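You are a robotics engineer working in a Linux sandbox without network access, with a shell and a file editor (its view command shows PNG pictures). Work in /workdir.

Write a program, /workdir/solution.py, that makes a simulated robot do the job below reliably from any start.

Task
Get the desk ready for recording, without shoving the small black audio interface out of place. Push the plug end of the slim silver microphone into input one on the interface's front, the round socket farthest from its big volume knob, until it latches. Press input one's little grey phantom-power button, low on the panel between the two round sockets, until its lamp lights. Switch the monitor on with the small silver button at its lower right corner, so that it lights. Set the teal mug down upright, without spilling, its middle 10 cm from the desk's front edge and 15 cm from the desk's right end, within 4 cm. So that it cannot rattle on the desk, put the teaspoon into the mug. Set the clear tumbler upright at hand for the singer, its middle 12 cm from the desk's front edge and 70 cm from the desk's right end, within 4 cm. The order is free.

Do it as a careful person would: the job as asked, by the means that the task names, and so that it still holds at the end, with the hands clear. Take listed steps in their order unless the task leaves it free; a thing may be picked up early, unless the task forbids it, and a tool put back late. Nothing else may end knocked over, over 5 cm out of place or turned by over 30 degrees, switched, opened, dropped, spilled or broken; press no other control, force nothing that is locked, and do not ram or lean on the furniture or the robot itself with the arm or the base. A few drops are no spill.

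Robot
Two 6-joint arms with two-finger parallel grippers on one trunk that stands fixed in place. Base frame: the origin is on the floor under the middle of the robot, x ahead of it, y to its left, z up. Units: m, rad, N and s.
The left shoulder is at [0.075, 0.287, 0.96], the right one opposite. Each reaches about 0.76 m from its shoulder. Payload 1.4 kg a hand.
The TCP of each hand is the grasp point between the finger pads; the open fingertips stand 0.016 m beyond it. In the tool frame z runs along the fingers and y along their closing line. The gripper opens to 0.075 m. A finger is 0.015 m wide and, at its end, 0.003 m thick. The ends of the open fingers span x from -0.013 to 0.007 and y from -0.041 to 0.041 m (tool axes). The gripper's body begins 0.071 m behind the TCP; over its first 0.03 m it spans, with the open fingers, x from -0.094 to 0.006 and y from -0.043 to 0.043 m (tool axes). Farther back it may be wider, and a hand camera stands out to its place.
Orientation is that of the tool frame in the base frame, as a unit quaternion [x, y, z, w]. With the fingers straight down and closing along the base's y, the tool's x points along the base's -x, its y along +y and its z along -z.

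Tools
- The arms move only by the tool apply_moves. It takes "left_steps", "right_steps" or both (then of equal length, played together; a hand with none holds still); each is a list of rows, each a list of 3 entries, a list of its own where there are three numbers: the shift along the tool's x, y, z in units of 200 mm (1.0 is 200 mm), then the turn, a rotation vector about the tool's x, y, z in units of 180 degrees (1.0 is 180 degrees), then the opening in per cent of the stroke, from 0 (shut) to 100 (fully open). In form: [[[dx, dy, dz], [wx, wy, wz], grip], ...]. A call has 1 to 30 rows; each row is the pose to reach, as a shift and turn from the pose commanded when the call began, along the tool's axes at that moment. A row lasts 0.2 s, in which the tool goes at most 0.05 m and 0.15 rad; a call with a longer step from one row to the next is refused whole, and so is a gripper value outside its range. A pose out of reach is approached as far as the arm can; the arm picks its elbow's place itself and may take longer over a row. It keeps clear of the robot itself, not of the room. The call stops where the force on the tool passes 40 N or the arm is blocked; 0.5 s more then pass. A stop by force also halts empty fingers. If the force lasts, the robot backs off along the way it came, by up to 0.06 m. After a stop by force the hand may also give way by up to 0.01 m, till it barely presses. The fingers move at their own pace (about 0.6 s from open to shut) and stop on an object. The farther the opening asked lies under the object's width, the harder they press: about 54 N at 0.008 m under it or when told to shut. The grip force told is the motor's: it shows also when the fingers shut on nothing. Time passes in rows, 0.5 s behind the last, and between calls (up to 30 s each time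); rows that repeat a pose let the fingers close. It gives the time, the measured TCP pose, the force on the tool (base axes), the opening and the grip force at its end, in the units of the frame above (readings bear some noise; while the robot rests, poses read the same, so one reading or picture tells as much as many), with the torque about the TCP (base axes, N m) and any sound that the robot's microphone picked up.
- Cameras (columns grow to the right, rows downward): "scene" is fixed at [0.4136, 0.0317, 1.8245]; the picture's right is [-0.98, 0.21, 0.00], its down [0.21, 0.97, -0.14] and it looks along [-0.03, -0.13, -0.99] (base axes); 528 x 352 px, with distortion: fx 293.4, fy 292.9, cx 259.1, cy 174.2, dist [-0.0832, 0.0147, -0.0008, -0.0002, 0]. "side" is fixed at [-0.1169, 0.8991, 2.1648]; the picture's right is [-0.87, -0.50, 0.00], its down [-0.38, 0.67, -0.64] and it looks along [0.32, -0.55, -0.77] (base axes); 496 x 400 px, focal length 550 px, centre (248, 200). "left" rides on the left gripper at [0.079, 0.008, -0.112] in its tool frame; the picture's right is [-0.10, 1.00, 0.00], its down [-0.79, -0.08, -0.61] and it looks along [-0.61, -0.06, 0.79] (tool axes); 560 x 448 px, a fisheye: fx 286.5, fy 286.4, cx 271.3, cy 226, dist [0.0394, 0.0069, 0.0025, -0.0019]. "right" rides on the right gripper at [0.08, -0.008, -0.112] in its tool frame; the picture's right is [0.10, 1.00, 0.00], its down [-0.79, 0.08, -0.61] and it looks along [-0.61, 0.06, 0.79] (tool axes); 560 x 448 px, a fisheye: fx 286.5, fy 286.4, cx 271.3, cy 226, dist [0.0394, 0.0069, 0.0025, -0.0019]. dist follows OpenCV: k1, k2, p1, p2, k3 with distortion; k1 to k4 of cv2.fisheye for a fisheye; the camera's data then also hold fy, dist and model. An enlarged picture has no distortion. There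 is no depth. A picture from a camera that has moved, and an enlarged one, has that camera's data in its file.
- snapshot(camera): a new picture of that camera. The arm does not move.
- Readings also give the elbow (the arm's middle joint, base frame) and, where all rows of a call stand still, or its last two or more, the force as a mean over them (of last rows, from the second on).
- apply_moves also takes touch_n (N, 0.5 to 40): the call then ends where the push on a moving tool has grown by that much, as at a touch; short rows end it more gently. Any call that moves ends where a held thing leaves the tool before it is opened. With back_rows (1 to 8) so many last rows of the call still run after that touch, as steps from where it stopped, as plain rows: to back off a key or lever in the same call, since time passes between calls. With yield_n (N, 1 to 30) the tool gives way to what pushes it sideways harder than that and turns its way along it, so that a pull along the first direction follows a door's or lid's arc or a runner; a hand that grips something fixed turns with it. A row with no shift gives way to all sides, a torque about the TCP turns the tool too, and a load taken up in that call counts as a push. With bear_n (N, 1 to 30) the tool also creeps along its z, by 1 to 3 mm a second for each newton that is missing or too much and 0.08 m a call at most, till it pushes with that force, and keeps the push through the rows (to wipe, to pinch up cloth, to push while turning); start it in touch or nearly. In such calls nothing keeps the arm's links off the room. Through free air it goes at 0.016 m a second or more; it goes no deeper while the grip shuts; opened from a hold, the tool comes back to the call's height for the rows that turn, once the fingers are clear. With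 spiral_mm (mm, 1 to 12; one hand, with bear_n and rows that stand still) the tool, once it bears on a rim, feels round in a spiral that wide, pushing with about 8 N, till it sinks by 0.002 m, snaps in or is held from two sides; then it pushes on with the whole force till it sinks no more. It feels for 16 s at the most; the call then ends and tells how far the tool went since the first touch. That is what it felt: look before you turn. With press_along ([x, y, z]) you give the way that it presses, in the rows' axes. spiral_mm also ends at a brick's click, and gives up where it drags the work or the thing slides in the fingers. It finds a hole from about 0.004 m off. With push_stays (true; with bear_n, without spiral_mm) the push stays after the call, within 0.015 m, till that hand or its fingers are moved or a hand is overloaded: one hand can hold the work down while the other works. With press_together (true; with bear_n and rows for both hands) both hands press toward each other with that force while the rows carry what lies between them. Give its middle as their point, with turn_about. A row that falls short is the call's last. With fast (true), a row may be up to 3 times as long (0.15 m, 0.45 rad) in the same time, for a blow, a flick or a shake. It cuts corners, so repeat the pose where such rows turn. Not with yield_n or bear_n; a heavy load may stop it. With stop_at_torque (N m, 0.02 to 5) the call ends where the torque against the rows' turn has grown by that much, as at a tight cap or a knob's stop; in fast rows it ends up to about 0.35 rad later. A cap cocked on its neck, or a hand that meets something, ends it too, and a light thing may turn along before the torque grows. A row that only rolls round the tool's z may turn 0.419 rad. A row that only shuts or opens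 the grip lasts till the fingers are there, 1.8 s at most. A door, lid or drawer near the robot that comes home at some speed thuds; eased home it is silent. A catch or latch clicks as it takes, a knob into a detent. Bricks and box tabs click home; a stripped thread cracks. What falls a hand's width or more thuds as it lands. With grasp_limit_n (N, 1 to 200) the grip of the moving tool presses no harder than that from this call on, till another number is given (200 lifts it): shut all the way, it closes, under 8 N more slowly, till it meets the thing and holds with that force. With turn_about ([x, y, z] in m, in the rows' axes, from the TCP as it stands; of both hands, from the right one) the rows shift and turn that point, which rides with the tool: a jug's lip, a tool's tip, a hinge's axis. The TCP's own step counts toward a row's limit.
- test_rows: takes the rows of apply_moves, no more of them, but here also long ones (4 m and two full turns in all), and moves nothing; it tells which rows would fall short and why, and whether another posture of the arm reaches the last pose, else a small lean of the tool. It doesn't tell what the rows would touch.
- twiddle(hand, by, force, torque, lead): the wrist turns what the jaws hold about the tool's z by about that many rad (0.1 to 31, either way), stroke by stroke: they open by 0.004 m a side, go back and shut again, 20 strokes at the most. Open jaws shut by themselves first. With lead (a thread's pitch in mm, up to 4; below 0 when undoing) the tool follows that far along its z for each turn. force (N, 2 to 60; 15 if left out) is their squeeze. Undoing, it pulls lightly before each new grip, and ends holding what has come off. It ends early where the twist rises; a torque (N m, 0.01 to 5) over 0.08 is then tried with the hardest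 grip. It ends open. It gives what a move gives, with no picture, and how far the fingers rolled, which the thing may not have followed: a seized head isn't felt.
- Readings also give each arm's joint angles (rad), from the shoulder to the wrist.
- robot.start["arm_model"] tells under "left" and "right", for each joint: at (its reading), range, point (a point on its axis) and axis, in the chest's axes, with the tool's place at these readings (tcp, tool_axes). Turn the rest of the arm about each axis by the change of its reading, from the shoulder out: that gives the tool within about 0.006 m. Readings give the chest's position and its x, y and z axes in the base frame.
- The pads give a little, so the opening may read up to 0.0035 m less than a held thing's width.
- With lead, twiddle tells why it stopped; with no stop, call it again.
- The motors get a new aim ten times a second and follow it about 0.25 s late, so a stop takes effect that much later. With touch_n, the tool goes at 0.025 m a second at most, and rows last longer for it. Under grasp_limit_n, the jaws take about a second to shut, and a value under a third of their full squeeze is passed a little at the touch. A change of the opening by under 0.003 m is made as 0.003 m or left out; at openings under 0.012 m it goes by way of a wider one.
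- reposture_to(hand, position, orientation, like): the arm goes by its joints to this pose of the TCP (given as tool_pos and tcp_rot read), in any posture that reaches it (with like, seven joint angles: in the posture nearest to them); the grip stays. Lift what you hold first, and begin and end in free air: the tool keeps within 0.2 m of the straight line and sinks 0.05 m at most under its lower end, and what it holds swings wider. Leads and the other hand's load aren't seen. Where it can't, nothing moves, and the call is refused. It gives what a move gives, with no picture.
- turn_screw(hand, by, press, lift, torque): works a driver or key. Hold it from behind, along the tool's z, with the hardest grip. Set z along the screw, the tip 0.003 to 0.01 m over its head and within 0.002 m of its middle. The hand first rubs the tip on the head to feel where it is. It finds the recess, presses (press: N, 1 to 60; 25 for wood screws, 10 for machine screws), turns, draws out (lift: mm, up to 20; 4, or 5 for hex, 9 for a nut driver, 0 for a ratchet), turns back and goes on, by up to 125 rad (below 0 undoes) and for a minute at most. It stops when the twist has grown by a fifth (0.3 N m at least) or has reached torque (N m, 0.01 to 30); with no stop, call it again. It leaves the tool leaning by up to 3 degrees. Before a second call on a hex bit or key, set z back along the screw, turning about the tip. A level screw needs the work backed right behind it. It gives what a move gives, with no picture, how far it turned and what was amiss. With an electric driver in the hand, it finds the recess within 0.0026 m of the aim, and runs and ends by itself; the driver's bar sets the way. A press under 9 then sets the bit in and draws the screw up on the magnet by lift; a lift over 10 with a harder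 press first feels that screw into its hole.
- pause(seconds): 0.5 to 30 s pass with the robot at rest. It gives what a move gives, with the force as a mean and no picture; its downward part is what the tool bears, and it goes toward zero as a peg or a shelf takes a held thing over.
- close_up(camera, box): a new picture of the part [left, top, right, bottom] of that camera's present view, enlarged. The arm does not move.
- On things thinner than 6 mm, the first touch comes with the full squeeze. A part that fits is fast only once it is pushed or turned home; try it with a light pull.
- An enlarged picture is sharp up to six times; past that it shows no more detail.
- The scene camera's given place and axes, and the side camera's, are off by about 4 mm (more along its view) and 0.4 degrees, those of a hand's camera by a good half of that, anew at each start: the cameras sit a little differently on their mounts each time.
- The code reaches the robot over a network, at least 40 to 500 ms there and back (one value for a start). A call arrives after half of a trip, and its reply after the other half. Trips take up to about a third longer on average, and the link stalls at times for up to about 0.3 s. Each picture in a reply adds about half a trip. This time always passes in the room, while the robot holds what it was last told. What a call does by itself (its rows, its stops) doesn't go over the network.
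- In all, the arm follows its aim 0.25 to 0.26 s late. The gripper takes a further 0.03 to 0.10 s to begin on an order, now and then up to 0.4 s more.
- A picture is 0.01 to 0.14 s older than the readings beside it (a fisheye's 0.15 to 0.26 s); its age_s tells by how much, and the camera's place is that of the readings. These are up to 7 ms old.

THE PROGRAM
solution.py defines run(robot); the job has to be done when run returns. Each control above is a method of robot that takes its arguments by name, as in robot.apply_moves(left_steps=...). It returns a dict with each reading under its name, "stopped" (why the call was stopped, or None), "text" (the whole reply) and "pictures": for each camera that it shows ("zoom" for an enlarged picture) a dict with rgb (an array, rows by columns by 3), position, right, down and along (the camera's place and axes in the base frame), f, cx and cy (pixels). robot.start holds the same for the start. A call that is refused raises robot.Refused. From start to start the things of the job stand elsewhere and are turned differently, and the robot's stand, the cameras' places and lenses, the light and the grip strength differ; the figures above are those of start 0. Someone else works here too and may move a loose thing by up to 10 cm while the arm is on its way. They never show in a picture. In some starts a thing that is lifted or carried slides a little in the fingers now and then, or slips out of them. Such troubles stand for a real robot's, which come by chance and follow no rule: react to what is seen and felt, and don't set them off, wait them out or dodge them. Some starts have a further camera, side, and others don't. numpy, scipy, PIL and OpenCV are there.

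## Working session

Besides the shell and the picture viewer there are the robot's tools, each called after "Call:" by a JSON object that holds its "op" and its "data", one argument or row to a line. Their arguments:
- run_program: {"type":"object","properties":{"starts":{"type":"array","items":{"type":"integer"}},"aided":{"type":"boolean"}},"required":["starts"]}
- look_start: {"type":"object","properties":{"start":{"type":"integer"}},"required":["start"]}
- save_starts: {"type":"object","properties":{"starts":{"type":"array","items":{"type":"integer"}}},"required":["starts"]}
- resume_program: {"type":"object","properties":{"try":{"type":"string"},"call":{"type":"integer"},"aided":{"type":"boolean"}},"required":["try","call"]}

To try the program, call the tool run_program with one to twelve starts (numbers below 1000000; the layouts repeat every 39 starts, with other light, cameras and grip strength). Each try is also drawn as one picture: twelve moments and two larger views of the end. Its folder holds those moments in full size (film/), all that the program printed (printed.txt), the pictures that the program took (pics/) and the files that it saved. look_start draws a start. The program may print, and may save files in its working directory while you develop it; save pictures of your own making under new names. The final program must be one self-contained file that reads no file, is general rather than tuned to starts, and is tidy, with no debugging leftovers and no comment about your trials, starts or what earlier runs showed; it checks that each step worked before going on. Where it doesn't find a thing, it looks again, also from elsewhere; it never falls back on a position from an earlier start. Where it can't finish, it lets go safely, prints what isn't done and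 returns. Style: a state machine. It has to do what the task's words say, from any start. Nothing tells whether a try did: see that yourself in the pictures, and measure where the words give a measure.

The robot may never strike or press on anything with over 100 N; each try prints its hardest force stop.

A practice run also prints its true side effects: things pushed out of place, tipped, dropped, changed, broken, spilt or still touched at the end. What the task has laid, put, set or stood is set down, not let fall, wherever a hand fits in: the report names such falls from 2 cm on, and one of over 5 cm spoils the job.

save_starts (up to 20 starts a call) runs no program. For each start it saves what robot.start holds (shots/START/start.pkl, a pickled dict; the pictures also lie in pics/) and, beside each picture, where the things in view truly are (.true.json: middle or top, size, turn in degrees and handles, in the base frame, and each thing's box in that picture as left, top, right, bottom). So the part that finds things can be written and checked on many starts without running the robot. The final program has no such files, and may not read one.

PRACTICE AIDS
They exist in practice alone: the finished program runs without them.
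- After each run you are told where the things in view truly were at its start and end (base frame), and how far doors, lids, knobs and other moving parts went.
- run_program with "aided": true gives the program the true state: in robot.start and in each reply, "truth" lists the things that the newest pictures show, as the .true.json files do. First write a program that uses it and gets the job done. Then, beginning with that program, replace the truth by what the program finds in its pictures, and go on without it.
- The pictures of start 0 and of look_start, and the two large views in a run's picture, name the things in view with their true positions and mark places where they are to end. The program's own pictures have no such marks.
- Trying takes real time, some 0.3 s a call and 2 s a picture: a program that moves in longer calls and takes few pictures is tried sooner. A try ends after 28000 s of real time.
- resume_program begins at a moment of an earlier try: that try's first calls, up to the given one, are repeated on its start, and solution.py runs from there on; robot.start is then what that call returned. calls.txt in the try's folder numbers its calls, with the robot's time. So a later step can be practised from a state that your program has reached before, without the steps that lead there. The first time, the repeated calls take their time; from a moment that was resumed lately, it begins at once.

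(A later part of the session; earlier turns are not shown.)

```bash
cd /workdir; cat src/65_plugging.py
```

```text
# ---------------------------------------------------------------- the microphone and the interface

MIC_OPENING, CLOSE_OPENING = 0.045, 0.032
PLUG_GRIP = Pose([0.022, 0, 0.009], tool_turn(0, 35 * DEGREE))     # the tool's pose in the lying microphone's axes
BEST_ROLL, ROLL_PLAY = 0.2, 0.33                                   # of its slot; else the fingers hide the panel
RIM, ENTERED, SEATED = -0.0025, -0.0045, -0.0122                   # gaps of the plug's end on its way home
AIMS = np.array([(-0.5, 0.1), (-0.5, 0.1), (-0.2, 0), (-0.8, 0), (-0.5, 0.5), (-0.5, -0.4)]) / 1000        # up, left
LID_FORCE = 13.0
MOST_SINK = 0.068                                                  # of the command under the hand on the lid


def bear_on_lid(arm, panel, force=LID_FORCE):
    """Press down, and a little to the left. Where the robot stops the arm, it presses anew and more lightly."""
    way, joints = -EZ - 0.05 * panel.R[:, 0], arm.joints
    sink = (arm.chain.forward(joints).p - arm.chain.forward(joints + arm.chain.give(joints, way, arm.pose(TIP))).p)[2]
    for share in (1.0, 0.78, 0.6):
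        with suppress(Setback):
            note("bear", share * min(force, MOST_SINK / sink), bearing(arm.pose.R[:, 2]) / DEGREE)
            arm.lean(share * min(force, MOST_SINK / sink) * way, arm.pose(TIP))
            return
    raise Setback("the hand cannot bear on the interface's lid")


def steady_interface(rig, desk):
    """Press on the lid with the right hand, so that the interface cannot slide.

    The hand comes from as far to the side as the arm reaches, which leaves the other hand most room.
    """
    arm, panel = rig.right, desk.panel()
    spot = panel([0.072, 0.0215, -0.035])
    turns = (tool_turn(*np.radians([yaw, 70 - 0.3 * yaw, 38])) for yaw in range(80, 35, -5))
    poses = (Pose(spot - R @ TIP, R) for R in turns)
    pose = next((pose for pose in poses if arm.reaches(pose.shifted([0.008, 0.008, 0.045]), pose)), None)
    if pose is None:
        raise NoWay("the interface is out of reach")
    arm.opening = 0.0
    arm.travel(pose.shifted(0.045 * EZ))
    arm.glide(pose.shifted(0.03 * EZ), speed=0.03, rest=2)
    arm.touch_down(0.056, 0.004)
    note("touch", (arm.pose(TIP) - spot) * 1e3)
    for force in (3, LID_FORCE):
        bear_on_lid(arm, panel, force)
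    note("hold", (arm.pose(TIP) - spot) * 1e3, tr("box"))
    if arm.pose(TIP)[2] < spot[2] - 0.025:
        raise Setback("the fingers are not on the interface's lid")


def can_grip_microphone(desk, arm, mic, tool):
    hand = mic @ tool
    return (desk.hand_room(hand, MIC_OPENING, (MIC,)) > 0.008
            and arm.reaches(*(hand.shifted(rise * EZ) for rise in (0, 0.03, 0.065))))


def ready_to_plug(desk, arm, mic):
    """Whether the arm can take the microphone from this pose straight to the socket."""
    before = plug_pose(desk.panel(), 0.03)
    way = [mic.shifted(0.015 * EZ).toward(Pose(before.p, turn(EZ * bearing(before.R[:, 0]))), share)
           for share in np.linspace(0, 1, 10)]
    return (abs(wrap(bearing(mic.R[:, 0]) - bearing(before.R[:, 0]))) < 0.8
            and can_grip_microphone(desk, arm, mic, PLUG_GRIP) and arm.reaches(*(pose @ PLUG_GRIP for pose in way))
            and all(desk.room(MIC, pose) > 0.006 and desk.hand_room(pose @ PLUG_GRIP, 0.02, (MIC,)) > 0.006 for pose in way))


def plan_shifting(rig, desk):
    """An arm, a grip and a way that lay the microphone where it is ready to be plugged in; or None."""
    mic = desk.place(MIC)
    spots = [desk.corner @ Pose([x, y, MIC.level], np.eye(3))
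             for x in np.arange(0.085, 0.15, 0.01) for y in np.arange(0.56, 0.72, 0.02)]
    spots = [spot for spot in sorted(spots, key=lambda spot: flat_distance(spot.p, mic.p))
             if desk.room(MIC, spot) > 0.015 and ready_to_plug(desk, rig.left, spot.shifted(-0.01 * EX))]
    for arm, pitch, along, yaw in product((rig.left, rig.right), (10, 0, 20, 32), (0.02, 0.035, 0.0), (0.0, np.pi)):
        tool = Pose([along, 0, 0.0105], tool_turn(yaw, pitch * DEGREE))
        if can_grip_microphone(desk, arm, mic.shifted(-0.006 * EX), tool):
            for spot in spots:
                way = can_grip_microphone(desk, arm, spot, tool) and low_way(desk, arm, MIC, tool.inverse(), mic, spot)
                if way:
                    return arm, tool, spot, way
    return None


def leant(tool, lean):
    """A grip swung about the microphone's axis, and shallower, so that the lower finger clears the desk."""
    return rolled(lean) @ tool.shifted(0.008 * abs(lean) * EZ)


def reach_for_microphone(rig, desk, arm, tool):
    """Bring the open hand just over it. Gives its pose as seen from there; its roll is noted."""
    arm.opening = MIC_OPENING
    arm.travel((desk.places[MIC] @ tool).shifted(0.065 * EZ))
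    seen = look_from_hand(rig, desk, arm, MIC)
    desk.mic_roll = roll_of(seen)
    note("mic", (seen.p - desk.places[MIC].p) * 1e3, np.degrees(turn_of(seen.R)))
    return seen


def pick_microphone(rig, arm, seen, tool):
    """Grip it and lift it a little. Gives the hand's pose at the grip, and the microphone's in the tool's axes."""
    arm.step_to((Pose(seen.p, turn(EZ * bearing(seen.R[:, 0]))) @ tool).shifted(0.025 * EZ))
    seen = look_at(rig, arm.side, MIC, seen, 0.012)
    goal = Pose(seen.p, turn(EZ * bearing(seen.R[:, 0]))) @ tool
    arm.opening = CLOSE_OPENING
    for rise in (0.012, 0.0):
        arm.step_to(goal.shifted(rise * EZ))
    note("grip", goal.inverse()(arm.pose.p) * 1e3, np.degrees(turn_of(seen.R)))
    hand = arm.pose
    arm.grip(0.0, grasp_limit_n=200)
    arm.glide(arm.aim.shifted(0.022 * EZ), speed=0.05, rest=1)
    return hand, hand.inverse() @ seen


def shift_microphone(rig, desk, plan):
    """Lay it on the planned spot; the hand leans one way to take it and the other to lay it, to roll its slot up."""
    arm, tool, spot, way = plan
    seen = reach_for_microphone(rig, desk, arm, tool)
    lean = float(np.clip(wrap(desk.mic_roll - BEST_ROLL) / 2, -0.28, 0.28))
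    hand, grip = pick_microphone(rig, arm, seen, leant(tool, lean))
    try:
        look_in_hand(rig, arm, MIC, grip)
        end = spot.shifted(desk.offset) @ leant(tool, -lean)
        arm.follow([*(pose.shifted(desk.offset) for pose in way), end.shifted(0.02 * EZ)], speed=0.08, rest=1)
        hand, desk.places[MIC], desk.mic_roll = end, spot, desk.mic_roll - 2 * lean
    finally:
        if arm.holds:
            lay_down(arm, hand, CLOSE_OPENING)


def slot_is_up(desk):
    return abs(desk.mic_roll - BEST_ROLL) < ROLL_PLAY


def plug_pose(panel, gap, aside=(0.0, 0.0)):
    """The microphone's pose with its plug's end so far before socket one, and its slot toward the latch."""
    return panel @ Pose([-aside[1], aside[0], gap], np.c_[EY, -EX, EZ]) @ MIC.END.inverse()


class Plugging:
    """Guides the held microphone into socket one; both are seen in the same pictures."""

    def __init__(self, rig, arm, panel, grip):
        self.rig, self.arm, self.panel, self.grip = rig, arm, panel, grip

    @property
    def plug(self):
        return self.arm.pose @ self.grip @ MIC.END

    @property
    def out(self):
        return self.panel.R[:, 2]

    def hand(self, gap, aside=(0.0, 0.0)):
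        return plug_pose(self.panel, gap, aside) @ self.grip.inverse()

    @property
    def gap(self):
        """Between the plug's end and the panel."""
        return self.panel.inverse()(self.plug.p)[2]

    def measure(self, reach=15, spread=0.07, play=0.03):
        """Look anew at the panel and the microphone. Gives the gap."""
        points = np.vstack([self.panel([[0.095, 0, 0], [-0.02, 0.02, 0]]), self.plug([0, 0, 0.11])])
        picture = self.rig.close_up(self.arm.side, points, reach / 1200)
        self.panel = PANEL.find(picture, self.panel, reach, spread, play)
        pose, share = MIC.held(picture, self.arm.pose @ self.grip)
        if share < MIC.least_held_share:
            raise Setback("the microphone has slipped in the hand")
        self.grip = self.arm.pose.inverse() @ pose
        note("plug", self.panel.inverse()(self.plug.p) * 1e3, np.degrees(turn_of(plug_pose(self.panel, 0).R.T @ pose.R)).round(0), share, tr("box"))
        return self.gap

    def approach(self):
        self.arm.follow([self.hand(0.032, (0.006, 0.022))], speed=0.08, rest=2)
        self.measure(30, 0.15, 0.15)
        self.arm.step_to(self.hand(0.02))
        self.measure()
        self.arm.line_up(self.hand(0.004), -self.out, self.grip(MIC.END.p), 0.002)
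        self.measure()

    def enter(self):
        """Run up to places around the socket's middle until the plug sinks in under a light push."""
        drift = np.zeros(3)
        for aside in np.tile(AIMS, (3, 1)):
            goal = self.hand(RIM - 0.0005, aside)
            self.arm.run_up(goal.shifted(-drift))
            miss = self.arm.miss(goal, self.grip(MIC.END.p), self.out)
            drift += 0.4 * miss
            note("  aim", aside * 1e3, self.panel.inverse()(self.plug.p) * 1e3)
            if np.linalg.norm(miss) < 0.0015:
                self.arm.lean(-3 * self.out, self.plug.p)
                if self.measure(20, 0.1, 0.08) < ENTERED:
                    return
                self.arm.draw_back(self.hand(0.004))
                self.measure()                    # under a push, the joints' play falsifies the hand's pose
        raise Setback("the plug does not find the socket")

    def push(self, force):
        """Push along the socket's axis, turning the microphone into line about its plug's end."""
        if not self.rig.right.pressing:
            bear_on_lid(self.rig.right, self.panel)
        lined_up = Pose(self.plug.p, (plug_pose(self.panel, 0) @ MIC.END).R) @ (self.grip @ MIC.END).inverse()
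        self.arm.lean(-force * self.out, self.plug.p, lined_up)

    def latch(self):
        """Push harder and harder till it snaps home, unless the interface gives way.

        A jolt that stops the arms only ends that push.
        """
        start = self.panel.p
        for force in (4, 5, 6, 7, 8, 9, 10, 12):
            with suppress(Setback):
                self.push(force)
            note("push", force)
            if "snap" in self.rig.heard or not SEATED < self.measure(20, 0.1, 0.08) < ENTERED:
                break
            note("slid", (start - self.panel.p) @ self.out * 1e3)
            if (start - self.panel.p) @ self.out > 0.014:
                break
        self.arm.relax()
        if "snap" not in self.rig.heard:
            self.push(-3)
            home = self.measure() < SEATED
            self.arm.relax()
            if not home:
                raise Setback("the plug has not latched")

    def back_out(self):
        if self.arm.pressing:
            self.arm.relax()
        if self.gap < 0.01:
            self.arm.draw_back(self.arm.pose.shifted((0.025 - self.gap) * self.out), speed=0.03)


def plug_microphone(rig, desk):
    arm = rig.left
    seen = reach_for_microphone(rig, desk, arm, PLUG_GRIP)
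    if not slot_is_up(desk):
        raise Setback("the microphone has rolled")
    hand, grip = pick_microphone(rig, arm, seen, PLUG_GRIP)
    plugging, rig.heard = Plugging(rig, arm, desk.panel(), grip), ""
    try:
        plugging.grip = look_in_hand(rig, arm, MIC, grip)
        plugging.approach()
        plugging.enter()
        plugging.latch()
    except Setback:
        if "snap" not in rig.heard:
            if arm.holds:
                plugging.back_out()
                arm.follow([hand.shifted(0.02 * EZ)], speed=0.08, rest=1)
                lay_down(arm, hand, CLOSE_OPENING)
            raise
    desk.places[MIC] = plug_pose(desk.panel(), SEATED)
    arm.grip(CLOSE_OPENING)
    arm.glide(arm.aim.shifted(0.035 * EZ + 0.005 * plugging.out), speed=0.05, rest=1)
    note("pic", rig.close_up(arm.side, plugging.panel([0.03, 0, 0.02]), 0.07), tr("mic"), tr("box"))
```

```bash
cd /workdir; cat src/36_things.py; cat src/45_survey.py
```

```text
def greyness(flat):
    """1 where a patch is as colourless as steel, 0 where it is as warm as its wood."""
    warmth = tints(flat)[..., 1]
    return np.clip((0.85 - warmth / max(np.percentile(warmth, 70), 0.3)) / 0.4, 0, 1)


def tealness(rgb):
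    red, green, blue = np.moveaxis(rgb.astype(np.float32), -1, 0)
    return np.clip(4 * (np.minimum(np.minimum(green, 1.1 * blue), 2 * green - blue) - red) / (green + red + 20), 0, 1)


def level_pose(x, y, height, yaw=0.0):
    return Pose([x, y, DESK_HEIGHT + height], turn(EZ * yaw))


class Thing:
    """A thing that rests on the desk, found by its plan and then by its edges.

    Subclasses give name, level (of the origin over the desk), radius (mm), yaws, cue, plan and edges.
    """

    grain, least_match, least_share, least_held_share = 0.7, 0.3, 0.55, 0.4
    rolls = (0.0,)                                # how it may lie turned about its x axis
    held_play = (0.005, 0.003, 0.005, 0.1, 0.1, 0.05)

    def kernel(self, yaw):
        """Weights that add up to 1 on the plan and to -1 on a band around it."""
        def turned(x, y):
            return self.plan(x * np.cos(yaw) + y * np.sin(yaw), y * np.cos(yaw) - x * np.sin(yaw))
        inside = drawn(self.radius + 10, self.radius + 10, turned, self.grain)
        band = np.clip(3 * cv2.GaussianBlur(inside, (0, 0), 3.5 * self.grain), 0, 1) * (inside < 0.15)
        return inside / inside.sum() - band / band.sum()

    def roughly(self, picture, area, slack, strictness=1.0):
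        """Scores and poses of the best matches within an area (a pose and half sizes), best first."""
        middle, half = area
        margin, trials = self.radius + 10, []
        for rise in (-0.014, 0.0, 0.014) if slack else (0.0,):
            plane = Pose([*middle.p[:2], DESK_HEIGHT + self.level + rise], middle.R)
            flat, seen = flattened(picture, plane, *(1000 * np.array(half) + margin), self.grain)
            cue = (np.atleast_3d(self.cue(flat)) * seen[..., None]).astype(np.float32)
            for yaw in self.yaws:
                scores = cv2.matchTemplate(cue, self.kernel(yaw), cv2.TM_CCORR)
                _, score, _, place = cv2.minMaxLoc(scores)
                offset = (place - (np.array(scores.shape[::-1]) - 1) / 2) * [1, -1] / self.grain / 1000
                trials.append((score, plane @ Pose([*offset, 0], turn(EZ * yaw))))
        best = sorted(trials, key=lambda trial: -trial[0])[:3]
        return [(score, pose) for score, pose in best if score > strictness * self.least_match]

    def exactly(self, picture, guess, slack):
        """The pose and its share of edges; slack is 0 for a camera whose place is well known, else 1."""
        play = [0.01, 0.01, 0.0005 + 0.01 * slack, 0.005 + 0.04 * slack, 0.005 + 0.04 * slack, 0.1]
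        return max((trace(picture, guess @ rolled(roll), self.edges, play, [0.006, 0.003, 0.0015, 0.001])
                    for roll in self.rolls), key=lambda fit: fit[1])

    def find(self, picture, guess, reach, slack):
        """Its pose, which is at most so far from the guess."""
        area = Pose(guess.p, np.eye(3)), (reach, reach)
        starts = [guess] + [pose for _, pose in self.roughly(picture, area, slack, 0.5)]
        pose, share = max((self.exactly(picture, start, slack) for start in starts), key=lambda fit: fit[1])
        note("find", self.name, slack, share)
        if share < self.least_share:
            raise OutOfSight(self)
        return self.finished(picture, pose)

    def finished(self, picture, pose):
        return pose

    def held(self, picture, guess):
        """The pose and its share of edges, when a hand holds it about as guessed."""
        return trace(picture, guess, self.edges, self.held_play, [0.007, 0.004, 0.002, 0.001])

    def outline(self, lengths, widths, heights, change):
        """Both long sides of a thing that lies along x."""
        return [(np.c_[lengths, side * widths, heights], side * EY, change) for side in (-1, 1)]


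class Mug(Thing):
    """The origin is the middle of the rim; x points to the handle."""

    name, level, radius, yaws = "the mug", 0.095, 40, (0.0,)
    least_match, middle = 0.5, (0.008, 0, 0)
    wall, depth, weight, pinch = 0.0375, 0.089, 5.0, 0.018
    posts = np.array([[0, 0, 0, 0.040], [0.058, 0, -0.008, 0.018]])

    @staticmethod
    def cue(flat):
        """Which way edges run, whichever side of them is the brighter, wherever teal is near."""
        layers = cv2.GaussianBlur(tints(flat), (0, 0), 0.7)
        right, up = np.gradient(layers, axis=1), -np.gradient(layers, axis=0)
        ways = np.stack([(right ** 2 - up ** 2).sum(2), 2 * (right * up).sum(2)], -1)
        teal = cv2.dilate(cv2.blur(tealness(flat), (7, 7)), np.ones((101, 101), np.uint8))
        return ways * (np.clip(teal / 0.25, 0, 1) / ((right ** 2 + up ** 2).sum(2) + 0.003))[..., None]

    def kernel(self, yaw):
        ring = drawn(50, 50, lambda x, y: np.abs(np.hypot(x, y) - 38) < 1.5, self.grain)
        angle = 2 * np.arctan2(*lattice(50, 50, self.grain)[::-1])
        return (np.stack([np.cos(angle), np.sin(angle)], -1) * (ring / ring.sum())[..., None]).astype(np.float32)

    def edges(self, eye):
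        heights = np.linspace(-0.085, -0.008, 20)
        lining, out = arc(0.0383, 0, 2 * np.pi, 90)
        sides = flanks(eye, heights, 0.0398 + 0.016 * heights) if np.hypot(*eye[:2]) > 0.1 else ()
        return [(lining, -out, PALER)] + [(*flank, WARMER) for flank in sides]

    def finished(self, picture, pose):
        """Turn the pose to the handle: the side that sticks out teal, or else one that the body hides."""
        loop = np.array([[r, 0, z] for r, z in ((50, -15), (60, -19), (68, -30), (70, -45), (66, -60), (55, -72))])
        yaws = np.radians(np.arange(0, 360, 4))
        pixels = picture.pixel(pose(np.array([loop @ turn(EZ * yaw).T for yaw in yaws]) / 1000))
        ring = arc(0.041, 0, 2 * np.pi, 40)[0]
        body = np.zeros(picture.rgb.shape[:2], np.float32)
        hull = cv2.convexHull(picture.pixel(pose(np.r_[ring, ring - self.level * EZ])).clip(-5e3, 5e3).astype(np.int32))
        cv2.fillConvexPoly(body, hull, 1.0)
        hidden = (picture.sample(pixels, body) > 0.5) | ~picture.holds(pixels)
        scores = np.where(hidden, 0.2, np.minimum(tealness(picture.sample(pixels)), 0.5)).mean(1)
        scores = sum(np.roll(scores, k) for k in (-2, -1, 0, 1, 2))
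        return pose @ Pose(np.zeros(3), turn(EZ * yaws[np.argmax(scores)]))

    @staticmethod
    def wall_is_bare(picture, pose):
        """Whether nothing shows in front of the side that faces the camera."""
        near = bearing(picture.pose.p - pose.p)
        wall = pose.p + arc(0.04, near - 0.55, near + 0.55, 12)[0] - np.linspace(0.015, 0.04, 6)[:, None, None] * EZ
        note("wall", np.mean(tealness(picture.sample(picture.pixel(wall))) > 0.15))
        return np.mean(tealness(picture.sample(picture.pixel(wall))) > 0.15) > 0.85

    @staticmethod
    def spoon_lean(picture, pose):
        """The way that a spoon's handle leans on the rim, seen as a stripe across lining and rim; or None."""
        ways, skews, slopes = np.meshgrid(*map(np.radians, (range(0, 360, 3), range(-24, 25, 8), range(52, 73, 5))))
        ways, skews, slopes = ways.ravel(), skews.ravel(), slopes.ravel()
        rests = pose.p + 0.034 * np.c_[np.cos(ways), np.sin(ways), 0 * ways]
        along = np.c_[np.cos(ways + skews) * np.cos(slopes), np.sin(ways + skews) * np.cos(slopes), np.sin(slopes)]
        lines = rests[:, None] + along[:, None] * np.linspace(-0.032, 0.026, 16)[:, None]
        across = np.cross(along, unit(picture.pose.p - rests))
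        end_on = np.linalg.norm(across, axis=1) < 0.55
        layers = cv2.GaussianBlur(tints(picture.rgb), (0, 0), 1.0)
        left, *middles, right = (picture.sample(picture.pixel(lines + side * unit(across)[:, None]), layers)
                                 for side in (-0.0065, -0.0016, 0, 0.0016, 0.0065))
        stripes = np.max([np.minimum(*(np.linalg.norm(middle - side, axis=2) for side in (left, right)))
                          for middle in middles], 0) - 0.5 * np.linalg.norm(left - right, axis=2)
        steel = tealness(picture.sample(picture.pixel(lines))) < 0.3
        scores = (np.clip(stripes / 0.3, 0, 1) * steel).mean(1) * ~end_on
        note("lean", scores.max(), np.degrees([ways[scores.argmax()], skews[scores.argmax()], slopes[scores.argmax()]]))
        return ways[scores.argmax()] if scores.max() > 0.6 else None


class Tumbler(Thing):
    """The origin is the middle of the rim, which shows as a dark ring."""

    name, level, radius, yaws = "the tumbler", 0.092, 40, (0.0,)
    wall, weight, pinch, middle = 0.038, 2.5, 0.024, (0, 0, 0)
    posts = np.array([[0, 0, 0, 0.040]])

    @staticmethod
    def cue(flat):
        return np.clip(cv2.morphologyEx(tints(flat)[..., 0], cv2.MORPH_BLACKHAT, np.ones((7, 7), np.uint8)) / 0.3, 0, 1)

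    @staticmethod
    def plan(x, y):
        return np.abs(np.hypot(x, y) - 38) < 1.6

    def edges(self, eye):
        ring, out = arc(1.0, 0, 2 * np.pi, 60)
        return [(ring * 0.0399, out, BRIGHTER), (ring * 0.0373, -out, BRIGHTER)]


class Spoon(Thing):
    """The origin is its middle, 7 mm over the desk; x points to the bowl."""

    name, level, radius, yaws = "the teaspoon", 0.007, 72, np.radians(np.arange(0, 360, 4))
    LENGTHS = (-70, -68, -64, -55, -45, -30, 0, 15, 22, 26, 32, 40, 47, 55, 62, 67, 70)
    WIDTHS = (1, 3.6, 4.5, 4.6, 4.4, 4, 2.8, 2.2, 2.2, 7.5, 11.8, 14, 14.3, 13.2, 10.5, 6.5, 1)
    HEIGHTS = (-5, -5, -5.5, -5.8, -4.7, -2.5, 3.2, 5.5, 5, 4.5, 4, 3.5, 3, 2.5, 2, 1.7, 1.5)
    least_held_share, rolls = 0.2, (0.0, -0.33, 0.33)
    held_play = (0.005, 0.002, 0.001, 0.1, 0.1, 0.05)              # between the fingers' ends it cannot sink
    posts = np.array([[x, 0, 0.007, 0.006 if x < 0.03 else 0.014] for x in np.linspace(-0.065, 0.057, 11)])
    cue = staticmethod(greyness)

    def plan(self, x, y):
        return np.abs(y) < np.interp(x, self.LENGTHS, self.WIDTHS, left=0, right=0)

    def spine(self, lengths):
        """Points of its middle line at so many metres from the origin."""
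        lengths = np.asarray(lengths, float)
        return np.stack([lengths, 0 * lengths, np.interp(1000 * lengths, self.LENGTHS, self.HEIGHTS) / 1000], -1)

    def edges(self, eye):
        edges = []
        for lengths in (np.arange(-0.069, 0.02, 0.003), np.arange(0.025, 0.0695, 0.0015)):
            widths = np.interp(1000 * lengths, self.LENGTHS, self.WIDTHS) / 1000
            edges += self.outline(lengths, widths, self.spine(lengths)[:, 2], WARMER)
        return edges

    def exactly(self, picture, guess, slack):
        """A spoon that seems to lie under the desk's top is an overturned one. Its handle must show as steel."""
        form, (pose, share) = self, super().exactly(picture, guess, slack)
        if pose.p[2] < DESK_HEIGHT + self.level - 0.013:
            form = OverturnedSpoon()
            pose, share = Thing.exactly(form, picture, guess, slack)
        handle = picture.pixel(pose(form.spine(np.linspace(-0.06, 0.015, 16))))
        wooden = (picture.sample(handle, greyness(picture.rgb)).ravel() < 0.5) & picture.holds(handle)
        return pose, share * (wooden.mean() < 0.4)


class OverturnedSpoon(Spoon):
    """Its handle stands up, and its bowl looks slim, as it mirrors the wood all round."""

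    WIDTHS = (1, 3.6, 4.5, 4.6, 4.4, 4, 2.8, 2.2, 2.2, 5.3, 9.6, 11.8, 12.1, 11, 8.3, 4.3, 1)
    HEIGHTS = (11, 11, 11, 10.7, 8.9, 5.6, -2.2, -5.6, -5.5, -2.6, -2.6, -2.6, -2.6, -2.6, -2.6, -2.6, -2.6)
    rolls = (0.0,)


class Microphone(Thing):
    """The origin is the middle of its axis; x points to the plug's end and z to the latch slot."""

    name, level, radius, yaws = "the microphone", 0.010, 82, np.radians(np.arange(0, 360, 4))
    END = Pose([0.08, 0, 0], np.c_[EZ, EY, -EX])          # the plug's end: x to the slot, z along the body
    posts = np.array([[x, 0, 0.011, 0.011] for x in np.linspace(-0.07, 0.07, 9)])
    cue = staticmethod(greyness)

    @staticmethod
    def plan(x, y):
        return np.abs(y) < np.interp(x, (-80, -38, -8, 67, 68, 80), (7, 6.6, 10, 10, 8, 8), left=0, right=0)

    def edges(self, eye):
        edges, eye = [], self.END.inverse()(eye)
        for first, last in ((0.014, 0.031), (0.046, 0.086), (0.090, 0.116), (0.120, 0.145)):
            heights = np.arange(first, last, 0.002)
            radii = np.interp(heights, [0.088, 0.118], [0.010, 0.0066])
            edges += [(line, out, ANY) for line, out in flanks(eye, heights, radii)]
        ring = arc(0.010, bearing(eye) - 1.0, bearing(eye) + 1.0, 16)[0]
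        edges += [(ring + 0.032 * EZ, -EZ, BRIGHTER), (ring + 0.044 * EZ, EZ, BRIGHTER)]
        for side in (-1, 1):
            long, short = np.linspace(0.018, 0.024, 8), np.linspace(-0.002, 0.002, 5)
            edges.append((np.outer(long, EZ) + [0.01, side * 0.003, 0], side * EY, BRIGHTER))
            edges.append((np.outer(short, EY) + [0.01, 0, 0.021 + side * 0.005], side * EZ, BRIGHTER))
        return [(self.END(line), way @ self.END.R.T, change) for line, way, change in edges]

    def marked(self, picture, pose):
        """How much darker the black band and the slot show than the steel around them."""
        near = bearing(self.END.inverse()(pose.inverse()(picture.pose.p)))
        ring = arc(0.010, near - 0.5, near + 0.5, 7)[0]
        heights = np.array([0.0335, 0.038, 0.0425, 0.0275, 0.0305, 0.0455, 0.050, 0.054])
        shades = tints(picture.sample(picture.pixel((pose @ self.END)(ring + heights[:, None, None] * EZ))))[..., 0]
        return float(shades[3:].mean() - shades[:3].mean())

    def traced(self, picture, guess, play, reaches):
        """The best tracing from several places along its axis, among them where the black band fits best."""
        slid = [guess @ Pose([x, 0, 0], np.eye(3)) for x in np.arange(-2, 2.01, 0.1) * play[0]]
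        starts = guess, slid[6], max(slid, key=lambda start: self.marked(picture, start))
        return max((trace(picture, start, self.edges, play, reaches) for start in starts), key=lambda fit: fit[1])

    def slot(self, picture, pose, least_contrast):
        """How far the slot shows rolled from where a pose has it; None if it does not show."""
        near = bearing(self.END.inverse()(pose.inverse()(picture.pose.p)))
        ring = arc(0.010, near - 1.35, near + 1.35, 55)[0]
        heights = np.array([0.0195, 0.0225, 0.0285, 0.0305])
        shades = tints(picture.sample(picture.pixel((pose @ self.END)(ring + heights[:, None, None] * EZ))))[..., 0]
        darker = np.convolve(shades[2:].mean(0) - shades[:2].mean(0), np.ones(11) / 11, "same")
        return -bearing(ring[darker.argmax()]) if darker.max() > least_contrast else None

    def finished(self, picture, pose):
        """Rolled as its slot shows; a slot that does not show lies underneath."""
        roll = self.slot(picture, pose, 0.2)
        return pose @ rolled(np.pi - roll_of(pose) if roll is None else roll)

    def held(self, picture, guess):
        play, reaches = [0.006, 0.002, 0.004, 0.04, 0.05, 0.02], [0.005, 0.003, 0.0015, 0.001, 0.001]
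        pose, share = self.traced(picture, guess, play, reaches)
        roll = self.slot(picture, pose, 0.45) or 0.0
        return self.traced(picture, pose @ rolled(roll), play, reaches) if abs(roll) > 0.1 else (pose, share)

    def exactly(self, picture, guess, slack):
        play = [0.01, 0.01, 0.0005 + 0.01 * slack, 0.2, 0.005 + 0.04 * slack, 0.1]
        pose, share = self.traced(picture, guess, play, [0.004, 0.002, 0.001, 0.001])
        return pose, share * (self.marked(picture, pose) > 0.35)


class Interface(Thing):
    """The origin is the middle of its black lid; x points away from the robot."""

    name, level, radius, yaws = "the interface", 0.050, 130, np.radians(np.arange(-45, 46, 1.5))
    grain, least_match = 0.4, 0.6
    SOCKET = Pose([-0.0645, 0.0895, -0.0215], np.c_[-EY, EZ, -EX])
    posts = np.array([[x, y, 0.018, 0.033] for x in (-0.048, 0, 0.038) for y in np.linspace(-0.082, 0.082, 6)])

    @staticmethod
    def cue(flat):
        return greyness(flat) * np.clip(2 - 5 * flat.mean(2) / np.percentile(flat.mean(2), 70) / 2, 0, 1)

    @staticmethod
    def plan(x, y):
        return block(x, y, 135, 215)

    def find(self, picture, guess, reach, slack):
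        for _, pose in self.roughly(picture, (Pose(guess.p, np.eye(3)), (reach, reach)), slack):
            return pose
        raise OutOfSight(self)


MUG, TUMBLER, SPOON, MIC, INTERFACE = Mug(), Tumbler(), Spoon(), Microphone(), Interface()


def mosaic(pictures, plane, half_width, half_height, grain):
    """Log colours that the pictures show on a plane; NaN where none shows it."""
    whole = np.full((*lattice(half_width, half_height, grain)[0].shape, 3), np.nan, np.float32)
    for picture in pictures:
        flat, seen = flattened(picture, plane, half_width, half_height, grain)
        whole[seen] = np.log(flat[seen] + 5.0)
    return whole


def strongest_step(profile, inner, outer):
    """Where a profile rises most, comparing so many values after and before; and by how much."""
    rises = np.convolve(np.nan_to_num(profile), np.r_[np.ones(inner) / inner, -np.ones(outer) / outer], "valid")
    known = np.convolve(np.isnan(profile), np.ones(inner + outer), "valid") == 0
    return np.argmax(rises * known) + outer - 0.5, np.max(rises * known)


def desk_corner(pictures, inside):
    """The desk's front right corner, with x into the desk; inside is a point of its bare front part."""
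    grain, half_width, half_height, bevel = 0.5, 620, 330, 0.017
    trials = []
    for yaw in np.radians(np.arange(-10, 10.1, 1.0)):
        plane = level_pose(*inside[:2], 0.0, yaw) @ Pose(np.zeros(3), np.c_[EY, -EX, EZ])
        red, green, blue = np.moveaxis(mosaic(pictures, plane, half_width, half_height, grain), -1, 0)
        hues = np.stack([3 * (green - 0.6 * red - 0.4 * blue), 0.5 * (red - blue)], -1)
        row, col = np.array(red.shape) // 2
        wood = np.nanmedian(hues[row - 20:row + 20, col - 120:col + 120], (0, 1))
        likeness = np.nan_to_num(np.exp(-np.sum(((hues - wood) / [0.12, 0.09]) ** 2, -1)))
        front, sharpness = strongest_step(likeness[:row + 10, col - 150:col + 200].mean(1), 5, 5)
        trials.append((sharpness, yaw, front, plane, hues[..., 0]))
    sharpness, yaw, front, plane, olive = max(trials, key=lambda trial: trial[0])
    strip = olive[int(front) + 5:int(front) + 105, :col - 50]
    profile = np.where(np.isnan(strip).mean(0) < 0.5, np.median(np.nan_to_num(strip, nan=-1), 0), np.nan)
    end, contrast = strongest_step(profile, 8, 8)
    if sharpness < 0.25 or contrast < 0.08:
        raise Setback("the desk's edges are not in sight")
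    return Pose(plane([(end - col) / grain / 1000, (row - front) / grain / 1000 + bevel, 0]), turn(EZ * yaw))


# ---------------------------------------------------------------- looking at the desk

def upright(pose, thing):
    """The pose of a thing that rests on the desk, without its tilt and height errors."""
    return level_pose(*pose.p[:2], thing.level, bearing(pose.R[:, 0]))


def look_at(rig, camera, thing, pose, reach=0.035):
    """A resting thing's pose, from an enlarged picture of the place where it should be."""
    picture = rig.close_up(camera, pose(thing.posts[:, :3]), reach + thing.posts[:, 3].max())
    return thing.find(picture, pose, reach, slack=int(camera in rig.arms))


def look_twice(arm, look, elsewhere=None):
    """What look() finds from where the hand is, or else from elsewhere: by default a little higher and aside."""
    with suppress(OutOfSight):
        return look()
    if elsewhere is None:
        here = arm.pose
        nearby = (here.shifted(rise * EZ + aside * here.R[:, 1]) for rise in (0.025, 0.01) for aside in (0.02, -0.02, 0))
        elsewhere = next((pose for pose in nearby if arm.reaches(pose, strictly=True)), here)
    arm.follow([elsewhere], speed=0.08, rest=2)
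    return look()


def look_from_hand(rig, desk, arm, thing):
    """The pose of the thing that a hand has come to take. One that is not as it was seen needs a new plan."""
    known = desk.places[thing]
    seen = look_twice(arm, lambda: look_at(rig, arm.side, thing, known))
    if len(thing.yaws) > 1 and abs(wrap(bearing(seen.R[:, 0]) - bearing(known.R[:, 0]))) > 0.25:
        raise Setback(f"{thing.name} has been turned")
    desk.offset = np.r_[np.clip((seen.p - known.p)[:2], -0.02, 0.02), 0.0]
    return seen


def realign(rig, desk):
    """Draw all known places, and the scene camera with them, halfway to where a hand last found a thing."""
    shift, desk.offset = desk.offset / 2, np.zeros(3)
    if shift.any():
        rig.scene_error = rig.scene_error + shift
        note("realign", rig.scene_error * 1e3)
        desk.corner = desk.corner.shifted(shift)
        desk.places = {thing: pose.shifted(shift) for thing, pose in desk.places.items()}


def calibrate(rig, arm):
    """Find where the hand's camera sits, by the open fingertips; against another background if need be."""
    for swing in (0.0, 0.25, -0.25, 0.5):
        arm.opening = STROKE
        arm.glide(arm.rest_pose.nudged(np.r_[0, 0, 0, 0, 0, -arm.sign * swing]), rest=3)
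        picture = rig.close_up(arm.side, arm.pose([[0.005, -0.04, 0.013], [0.005, 0.04, 0.013]]), 0.016)
        offset = camera_offset(picture, arm.pose, arm.width)
        note("cal", arm.side, swing, offset)
        if offset is not None:
            arm.mount = arm.mount.shifted(offset)
            break
    arm.glide(arm.rest_pose)


class Overview:
    """What one camera sees of the desk. Its wide pictures are taken only when they are needed."""

    def __init__(self, rig, camera):
        self.rig, self.camera, self.taken = rig, camera, []

    @property
    def pictures(self):
        if not self.taken:
            middle, (depth, width) = WITHIN_REACH
            for y in (-0.65 * width, 0.0, 0.65 * width):
                with suppress(Setback):
                    box = [[dx, y + dy, z] for dx in (-depth, depth) for dy in (-0.23, 0.23) for z in (0, 0.09)]
                    self.taken.append(self.rig.close_up(self.camera, middle(box)))
        return self.taken

    def candidates(self, thing, area, last_seen):
        if last_seen is not None:
            yield last_seen
        tried, slack = [], int(self.camera in self.rig.arms)
        trials = [trial for picture in self.pictures for trial in thing.roughly(picture, area, slack)]
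        for _, pose in sorted(trials, key=lambda trial: -trial[0]):
            if all(flat_distance(pose.p, place) > 0.02 for place in tried):
                tried.append(pose.p)
                yield pose

    def seek(self, thing, area, last_seen):
        for pose in self.candidates(thing, area, last_seen):
            with suppress(Setback):
                return upright(look_at(self.rig, self.camera, thing, pose), thing)
        return None


class HandOverview(Overview):
    """What a raised hand sees. From so far its camera errs by centimetres, so it goes near what it finds."""

    def __init__(self, rig, arm):
        super().__init__(rig, arm.side)
        self.arm, self.lookout = arm, Pose([0.30, arm.sign * 0.2, DESK_HEIGHT + 0.30], tool_turn(0, 30 * DEGREE))

    def seek(self, thing, area, last_seen):
        self.arm.opening = STROKE
        self.arm.travel(self.lookout)
        pose = super().seek(thing, area, last_seen)
        if pose is not None and thing is not INTERFACE:
            with suppress(Setback):
                look_down_on(self.arm, [*pose.p[:2], DESK_HEIGHT + 0.16])
                pose = upright(look_at(self.rig, self.camera, thing, pose, 0.06), thing)
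        return pose


def look_down_on(arm, point, swing=0.0):
    """Take the open hand to a point, turned so that its camera shows what lies under it."""
    poses = (Pose(point, tool_turn(arm.outward(point) + swing, pitch * DEGREE)) for pitch in (15, 0, 30))
    lookout = next((pose for pose in poses if arm.reaches(pose)), None)
    if lookout is None:
        raise Setback(f"the {arm.side} hand cannot get over {np.round(point, 2)}")
    arm.opening = STROKE
    arm.travel(lookout)


def fixed_views(rig):
    return [Overview(rig, camera) for camera in ("scene", "side") if camera in rig.robot.start["pictures"]]


def hand_views(rig):
    for arm in (rig.right, rig.left):
        yield HandOverview(rig, arm)
        arm.park()


def survey(desk, things, views):
    """Find these things anew, and once the desk's corner. Gives what no view shows, which is forgotten."""
    missing = {thing: desk.places.pop(thing, None) for thing in things}
    for view in views:
        for thing, last_seen in list(missing.items()):
            pose = view.seek(thing, desk.front_part(), last_seen)
            note("survey", view.camera, thing, pose)
            if pose is not None:
                desk.places[thing] = pose
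                del missing[thing]
            if thing is INTERFACE and desk.corner is None and pose is not None:
                try:
                    desk.corner = desk_corner(view.pictures, pose([-0.15, 0, 0]))
                    note("corner", view.camera, desk.corner)
                except Setback:
                    missing[INTERFACE] = pose
        if not missing:
            break
    return list(missing)
```

```bash
cd /workdir; cat dev/env.py; cat /tmp/t64.py; cat /tmp/t65.py; ls; ls tries 2>/dev/null | tail -30
```

```text
import pickle,glob,json,sys,time
def note(*a): pass
for _f in sorted(glob.glob("/workdir/src/[1-8]*.py")): exec(compile(open(_f).read(),_f,"exec"))
np.set_printoptions(precision=4, suppress=True, linewidth=200); D=np.radians
def log(run): return pickle.load(open(f'/workdir/runs/{run}/log.pkl','rb'))
def pic(r): return Picture(list(r['pictures'].values())[0])
def tagged(run,tag): return [pic(r) for n,k,r in log(run) if r.get('tag')==tag]
def truth(r): return {t['name']:t for t in r.get('truth',[])}
def flat(p,pose,a0,a1,b0,b1,s):
    A,B=np.meshgrid(np.arange(a0,a1,1/s),np.arange(b1,b0,-1/s))
    im=p.sample(p.pixel(pose(np.stack([A,B,0*A],-1)/1e3))).copy()
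    return im
def ticks(im,a0,a1,b0,b1,s,step=10):
    im=im.copy()
    for A in range(int(np.ceil(a0/step)*step),int(a1),step): x=int((A-a0)*s); cv2.putText(im,str(A),(x+1,10),0,0.35,(255,255,0)); cv2.line(im,(x,0),(x,14),(255,255,0))
    for B in range(int(np.ceil(b0/step)*step),int(b1),step): y=int((b1-B)*s); cv2.putText(im,str(B),(0,y),0,0.35,(255,255,0)); cv2.line(im,(0,y),(14,y),(255,255,0))
    return im
def show(rows,name='a'):
    rows=[np.hstack([cv2.copyMakeBorder(i,0,max(j.shape[0] for j in r)-i.shape[0],0,0,0) for i in r]) if isinstance(r,list) else r for r in rows]
    W=max(r.shape[1] for r in rows); cv2.imwrite(f'/workdir/view/{name}.png',np.vstack([cv2.copyMakeBorder(r,0,0,0,W-r.shape[1],0) for r in rows])[:,:,::-1])
def grid(ims,cols,name='a'): show([ims[i:i+cols] for i in range(0,len(ims),cols)],name)
def true_panel(T):
    g=T['audio interface']; a=heading(np.radians(g['yaw'])); R=turn(a*np.radians(g['tilt']-90))@np.c_[a,EZ,np.cross(a,EZ)]
    return Pose(np.array(g['centre'])-R@[0.0895,0.0005,-0.0645],R)
def true_bezel(T):
    o=np.array(T['desk front']['top'])-[0.385,0.25,0.728]
    return Pose(o+[0.722,0.135,0.868],turn(-EZ*0.195)@np.c_[-EY,EZ,-EX])
def overlay(p,pose,edges_of,im=None,k=1):
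    im=(p.rgb.copy() if k==1 else cv2.resize(p.rgb,None,fx=k,fy=k,interpolation=cv2.INTER_CUBIC)) if im is None else im
    for line,_,_ in edges_of(pose.inverse()(p.pose.p)):
        for q in p.pixel(pose(line)):
            if np.all(np.abs(q)<5000): cv2.circle(im,tuple(np.round(((q+0.5)*k-0.5)).astype(int)),1,(0,255,0),-1)
    return im
def tool_of(r,side): return Pose(r[side+'_tool_pos'],Rotation.from_quat(r[side+'_tcp_rot']).as_matrix())
def withtool(run,side):
    last=None
    for i,(n,k,r) in enumerate(log(run)):
        if 'left_tool_pos' in r: last=r
        if n in('snapshot','close_up') and k['camera']==side: yield i,r.get('tag'),pic(r),tool_of(last,side),last[side+'_gripper_width']
def true_mic(T):
    return Pose(np.array(T['condenser microphone']['centre'])+[0.08,0,0],np.c_[EZ,EY,-EX])
def layout(s):
    T={}
    for f in sorted(glob.glob(f'/workdir/shots/{s%39}/pics/*.true.json')):
        for t in json.load(open(f))['things']: T.setdefault(t['name'],t)
    return T
S=[3,5,6,10,14,17,24,26,27,30,33,36]
def ortho(ps,z,g):
    P=Pose([0.42,0,z],np.c_[-EY,EX,EZ]); out=None
    for p in ps:
        f,seen=flattened(p,P,560,290,g)
        out=f*seen[...,None] if out is None else np.where(seen[...,None],f,out)
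    return out
def true_pose(T,th):
    if th is MUG:
        t=T['mug']; h=heading(D(t['yaw'])); return Pose(np.r_[(np.array(t['centre'])-0.019*h)[:2],0.823],turn(EZ*D(t['yaw'])))
    if th is TUMBLER: return Pose(np.r_[T['tumbler']['centre'][:2],0.82],np.eye(3))
    if th is SPOON: return Pose(T['teaspoon']['centre'],turn(EZ*D(T['teaspoon']['yaw'])))
    if th is MIC: return Pose(T['condenser microphone']['centre'],np.eye(3))
    t=T['audio interface']; return Pose(t['centre'],turn(EZ*D(t['yaw']+90)))
def P_(run,i):
    n,k,r=log(run)[i]; return Picture(list(r['pictures'].values())[0])
import glob,re,numpy as np,cv2
ok=[];bad=[];N=[];T=[];pairs=[]
for f in sorted(glob.glob('/workdir/runs/0*/notes.txt')):
    if f.split('/')[3][:3] not in('037','041','046','050','062','068'): continue
    L=open(f).read().split('\n'); last=None;n=0;t0=None
    for l in L:
        m=re.match(r'#\d+ t(\d+) +(\w+|!) ?(.*)',l)
        if not m: continue
        t,k,rest=int(m[1]),m[2],m[3]
        V=[np.array(x.split(),float) for x in re.findall(r'\[([-\d. e]+)\]',rest)]
        if k=='aim':
            n+=1; last=V; t0=t0 or t
        elif k=='plug' and last is not None:
            (ok if V[0][2]<-4.5 else bad).append(V[0]); pairs.append((last[1],V[0],last[0]))
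            if V[0][2]<-4.5: N.append(n); T.append(t-t0+4); n=0; t0=None
            last=None
ok=np.array(ok);bad=np.array(bad)
print(len(ok),len(bad),'attempts',np.bincount(N),'mean time',np.mean(T))
print('ok mean',ok.mean(0),ok.std(0))
im=np.full((600,1200,3),255,np.uint8)
for k in range(-3,4):
  for o in (0,600):
    cv2.line(im,(o+300+100*k,0),(o+300+100*k,600),(220,220,220)); cv2.line(im,(o,300+100*k),(o+600,300+100*k),(220,220,220))
for P,c in((bad,(0,0,255)),(ok,(0,160,0))):
    for p in P: cv2.circle(im,(int(300+100*p[0]),int(300-100*p[1])),4,c,-1)
for a,b,_ in pairs: cv2.circle(im,(int(900+100*a[0]),int(300-100*a[1])),4,(0,160,0) if b[2]<-4.5 else (0,0,255),-1)
cv2.imwrite('/workdir/view/a.png',im)
d=np.array([(b-a)[:2] for a,b,_ in pairs if b[2]>-4.5]); print('shift from run-up reading to measured',d.mean(0),d.std(0))
e=np.array([a[:2]-[-c[1],c[0]] for a,b,c in pairs]); print('runup miss',e.mean(0),e.std(0))
import glob,re,numpy as np
G=[]
for f in sorted(glob.glob('/workdir/runs/0*/notes.txt')):
    if f.split('/')[3][:3] not in('037','041','046','050','062','068'): continue
    L=open(f).read().split('\n'); last=None; g=[]
    for l in L:
        m=re.match(r'#\d+ t(\d+) +(\w+|!) ?(.*)',l)
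        if not m: continue
        t,k,rest=int(m[1]),m[2],m[3]
        V=[np.array(x.split(),float) for x in re.findall(r'\[([-\d. e]+)\]',rest)]
        if k=='aim': last=V
        elif k=='plug' and last is not None:
            g.append(np.r_[last[1][:2],V[0][:2],V[0][2]<-4.5,-last[0][1],last[0][0],last[1][2]]); last=None
            if V[0][2]<-4.5: G.append(np.array(g)); g=[]
first=np.array([g[0] for g in G]); later=np.vstack([g[1:] for g in G if len(g)>1])
for n,A in (('first',first),('later',later)):
    f=A[A[:,4]==0]; d=f[:,2:4]-f[:,:2]; print(n,len(A),'succ',A[:,4].mean().round(2),'d',d.mean(0).round(2),d.std(0).round(2),'m',f[:,2:4].mean(0).round(2),f[:,2:4].std(0).round(2),'r ok',A[A[:,4]==1][:,:2].mean(0).round(2),'r all',A[:,:2].mean(0).round(2),'depth',A[:,7].mean().round(1))
W=[];P=[]
for g in G:
    f=g[1:][g[1:,4]==0]; d=f[:,2:4]-f[:,:2]
    if len(d)>1: W.append((d-d.mean(0))*np.sqrt(len(d)/(len(d)-1))); 
    f=g[g[:,4]==0]; d=f[:,2:4]-f[:,:2]
    if len(d)>1: P.append(np.r_[d[0],d[1]])
print('within',np.vstack(W).std(0)); P=np.array(P); print('corr first/second',np.corrcoef(P[:,0],P[:,2])[0,1],np.corrcoef(P[:,1],P[:,3])[0,1])
# success against predicted distance
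for name,A in (('first',first),('later',later)):
  best=[]
  for cx in np.arange(-1,1.3,0.2):
    for cy in np.arange(-1.4,0.8,0.2):
        w=np.exp(-((A[:,0]-cx)**2+(A[:,1]-cy)**2)/2/0.45**2); best.append(((w@A[:,4]+0.3)/(w.sum()+1.5),cx,cy,w.sum()))
  print(name,np.round(sorted(best)[-3:],2))
for g in G:
    if len(g)>5: print(np.round(g[:,2:4]-g[:,:2],1).T)
__pycache__
dev
pics
runs
shots
solution.py
src
start0
tools
view
```

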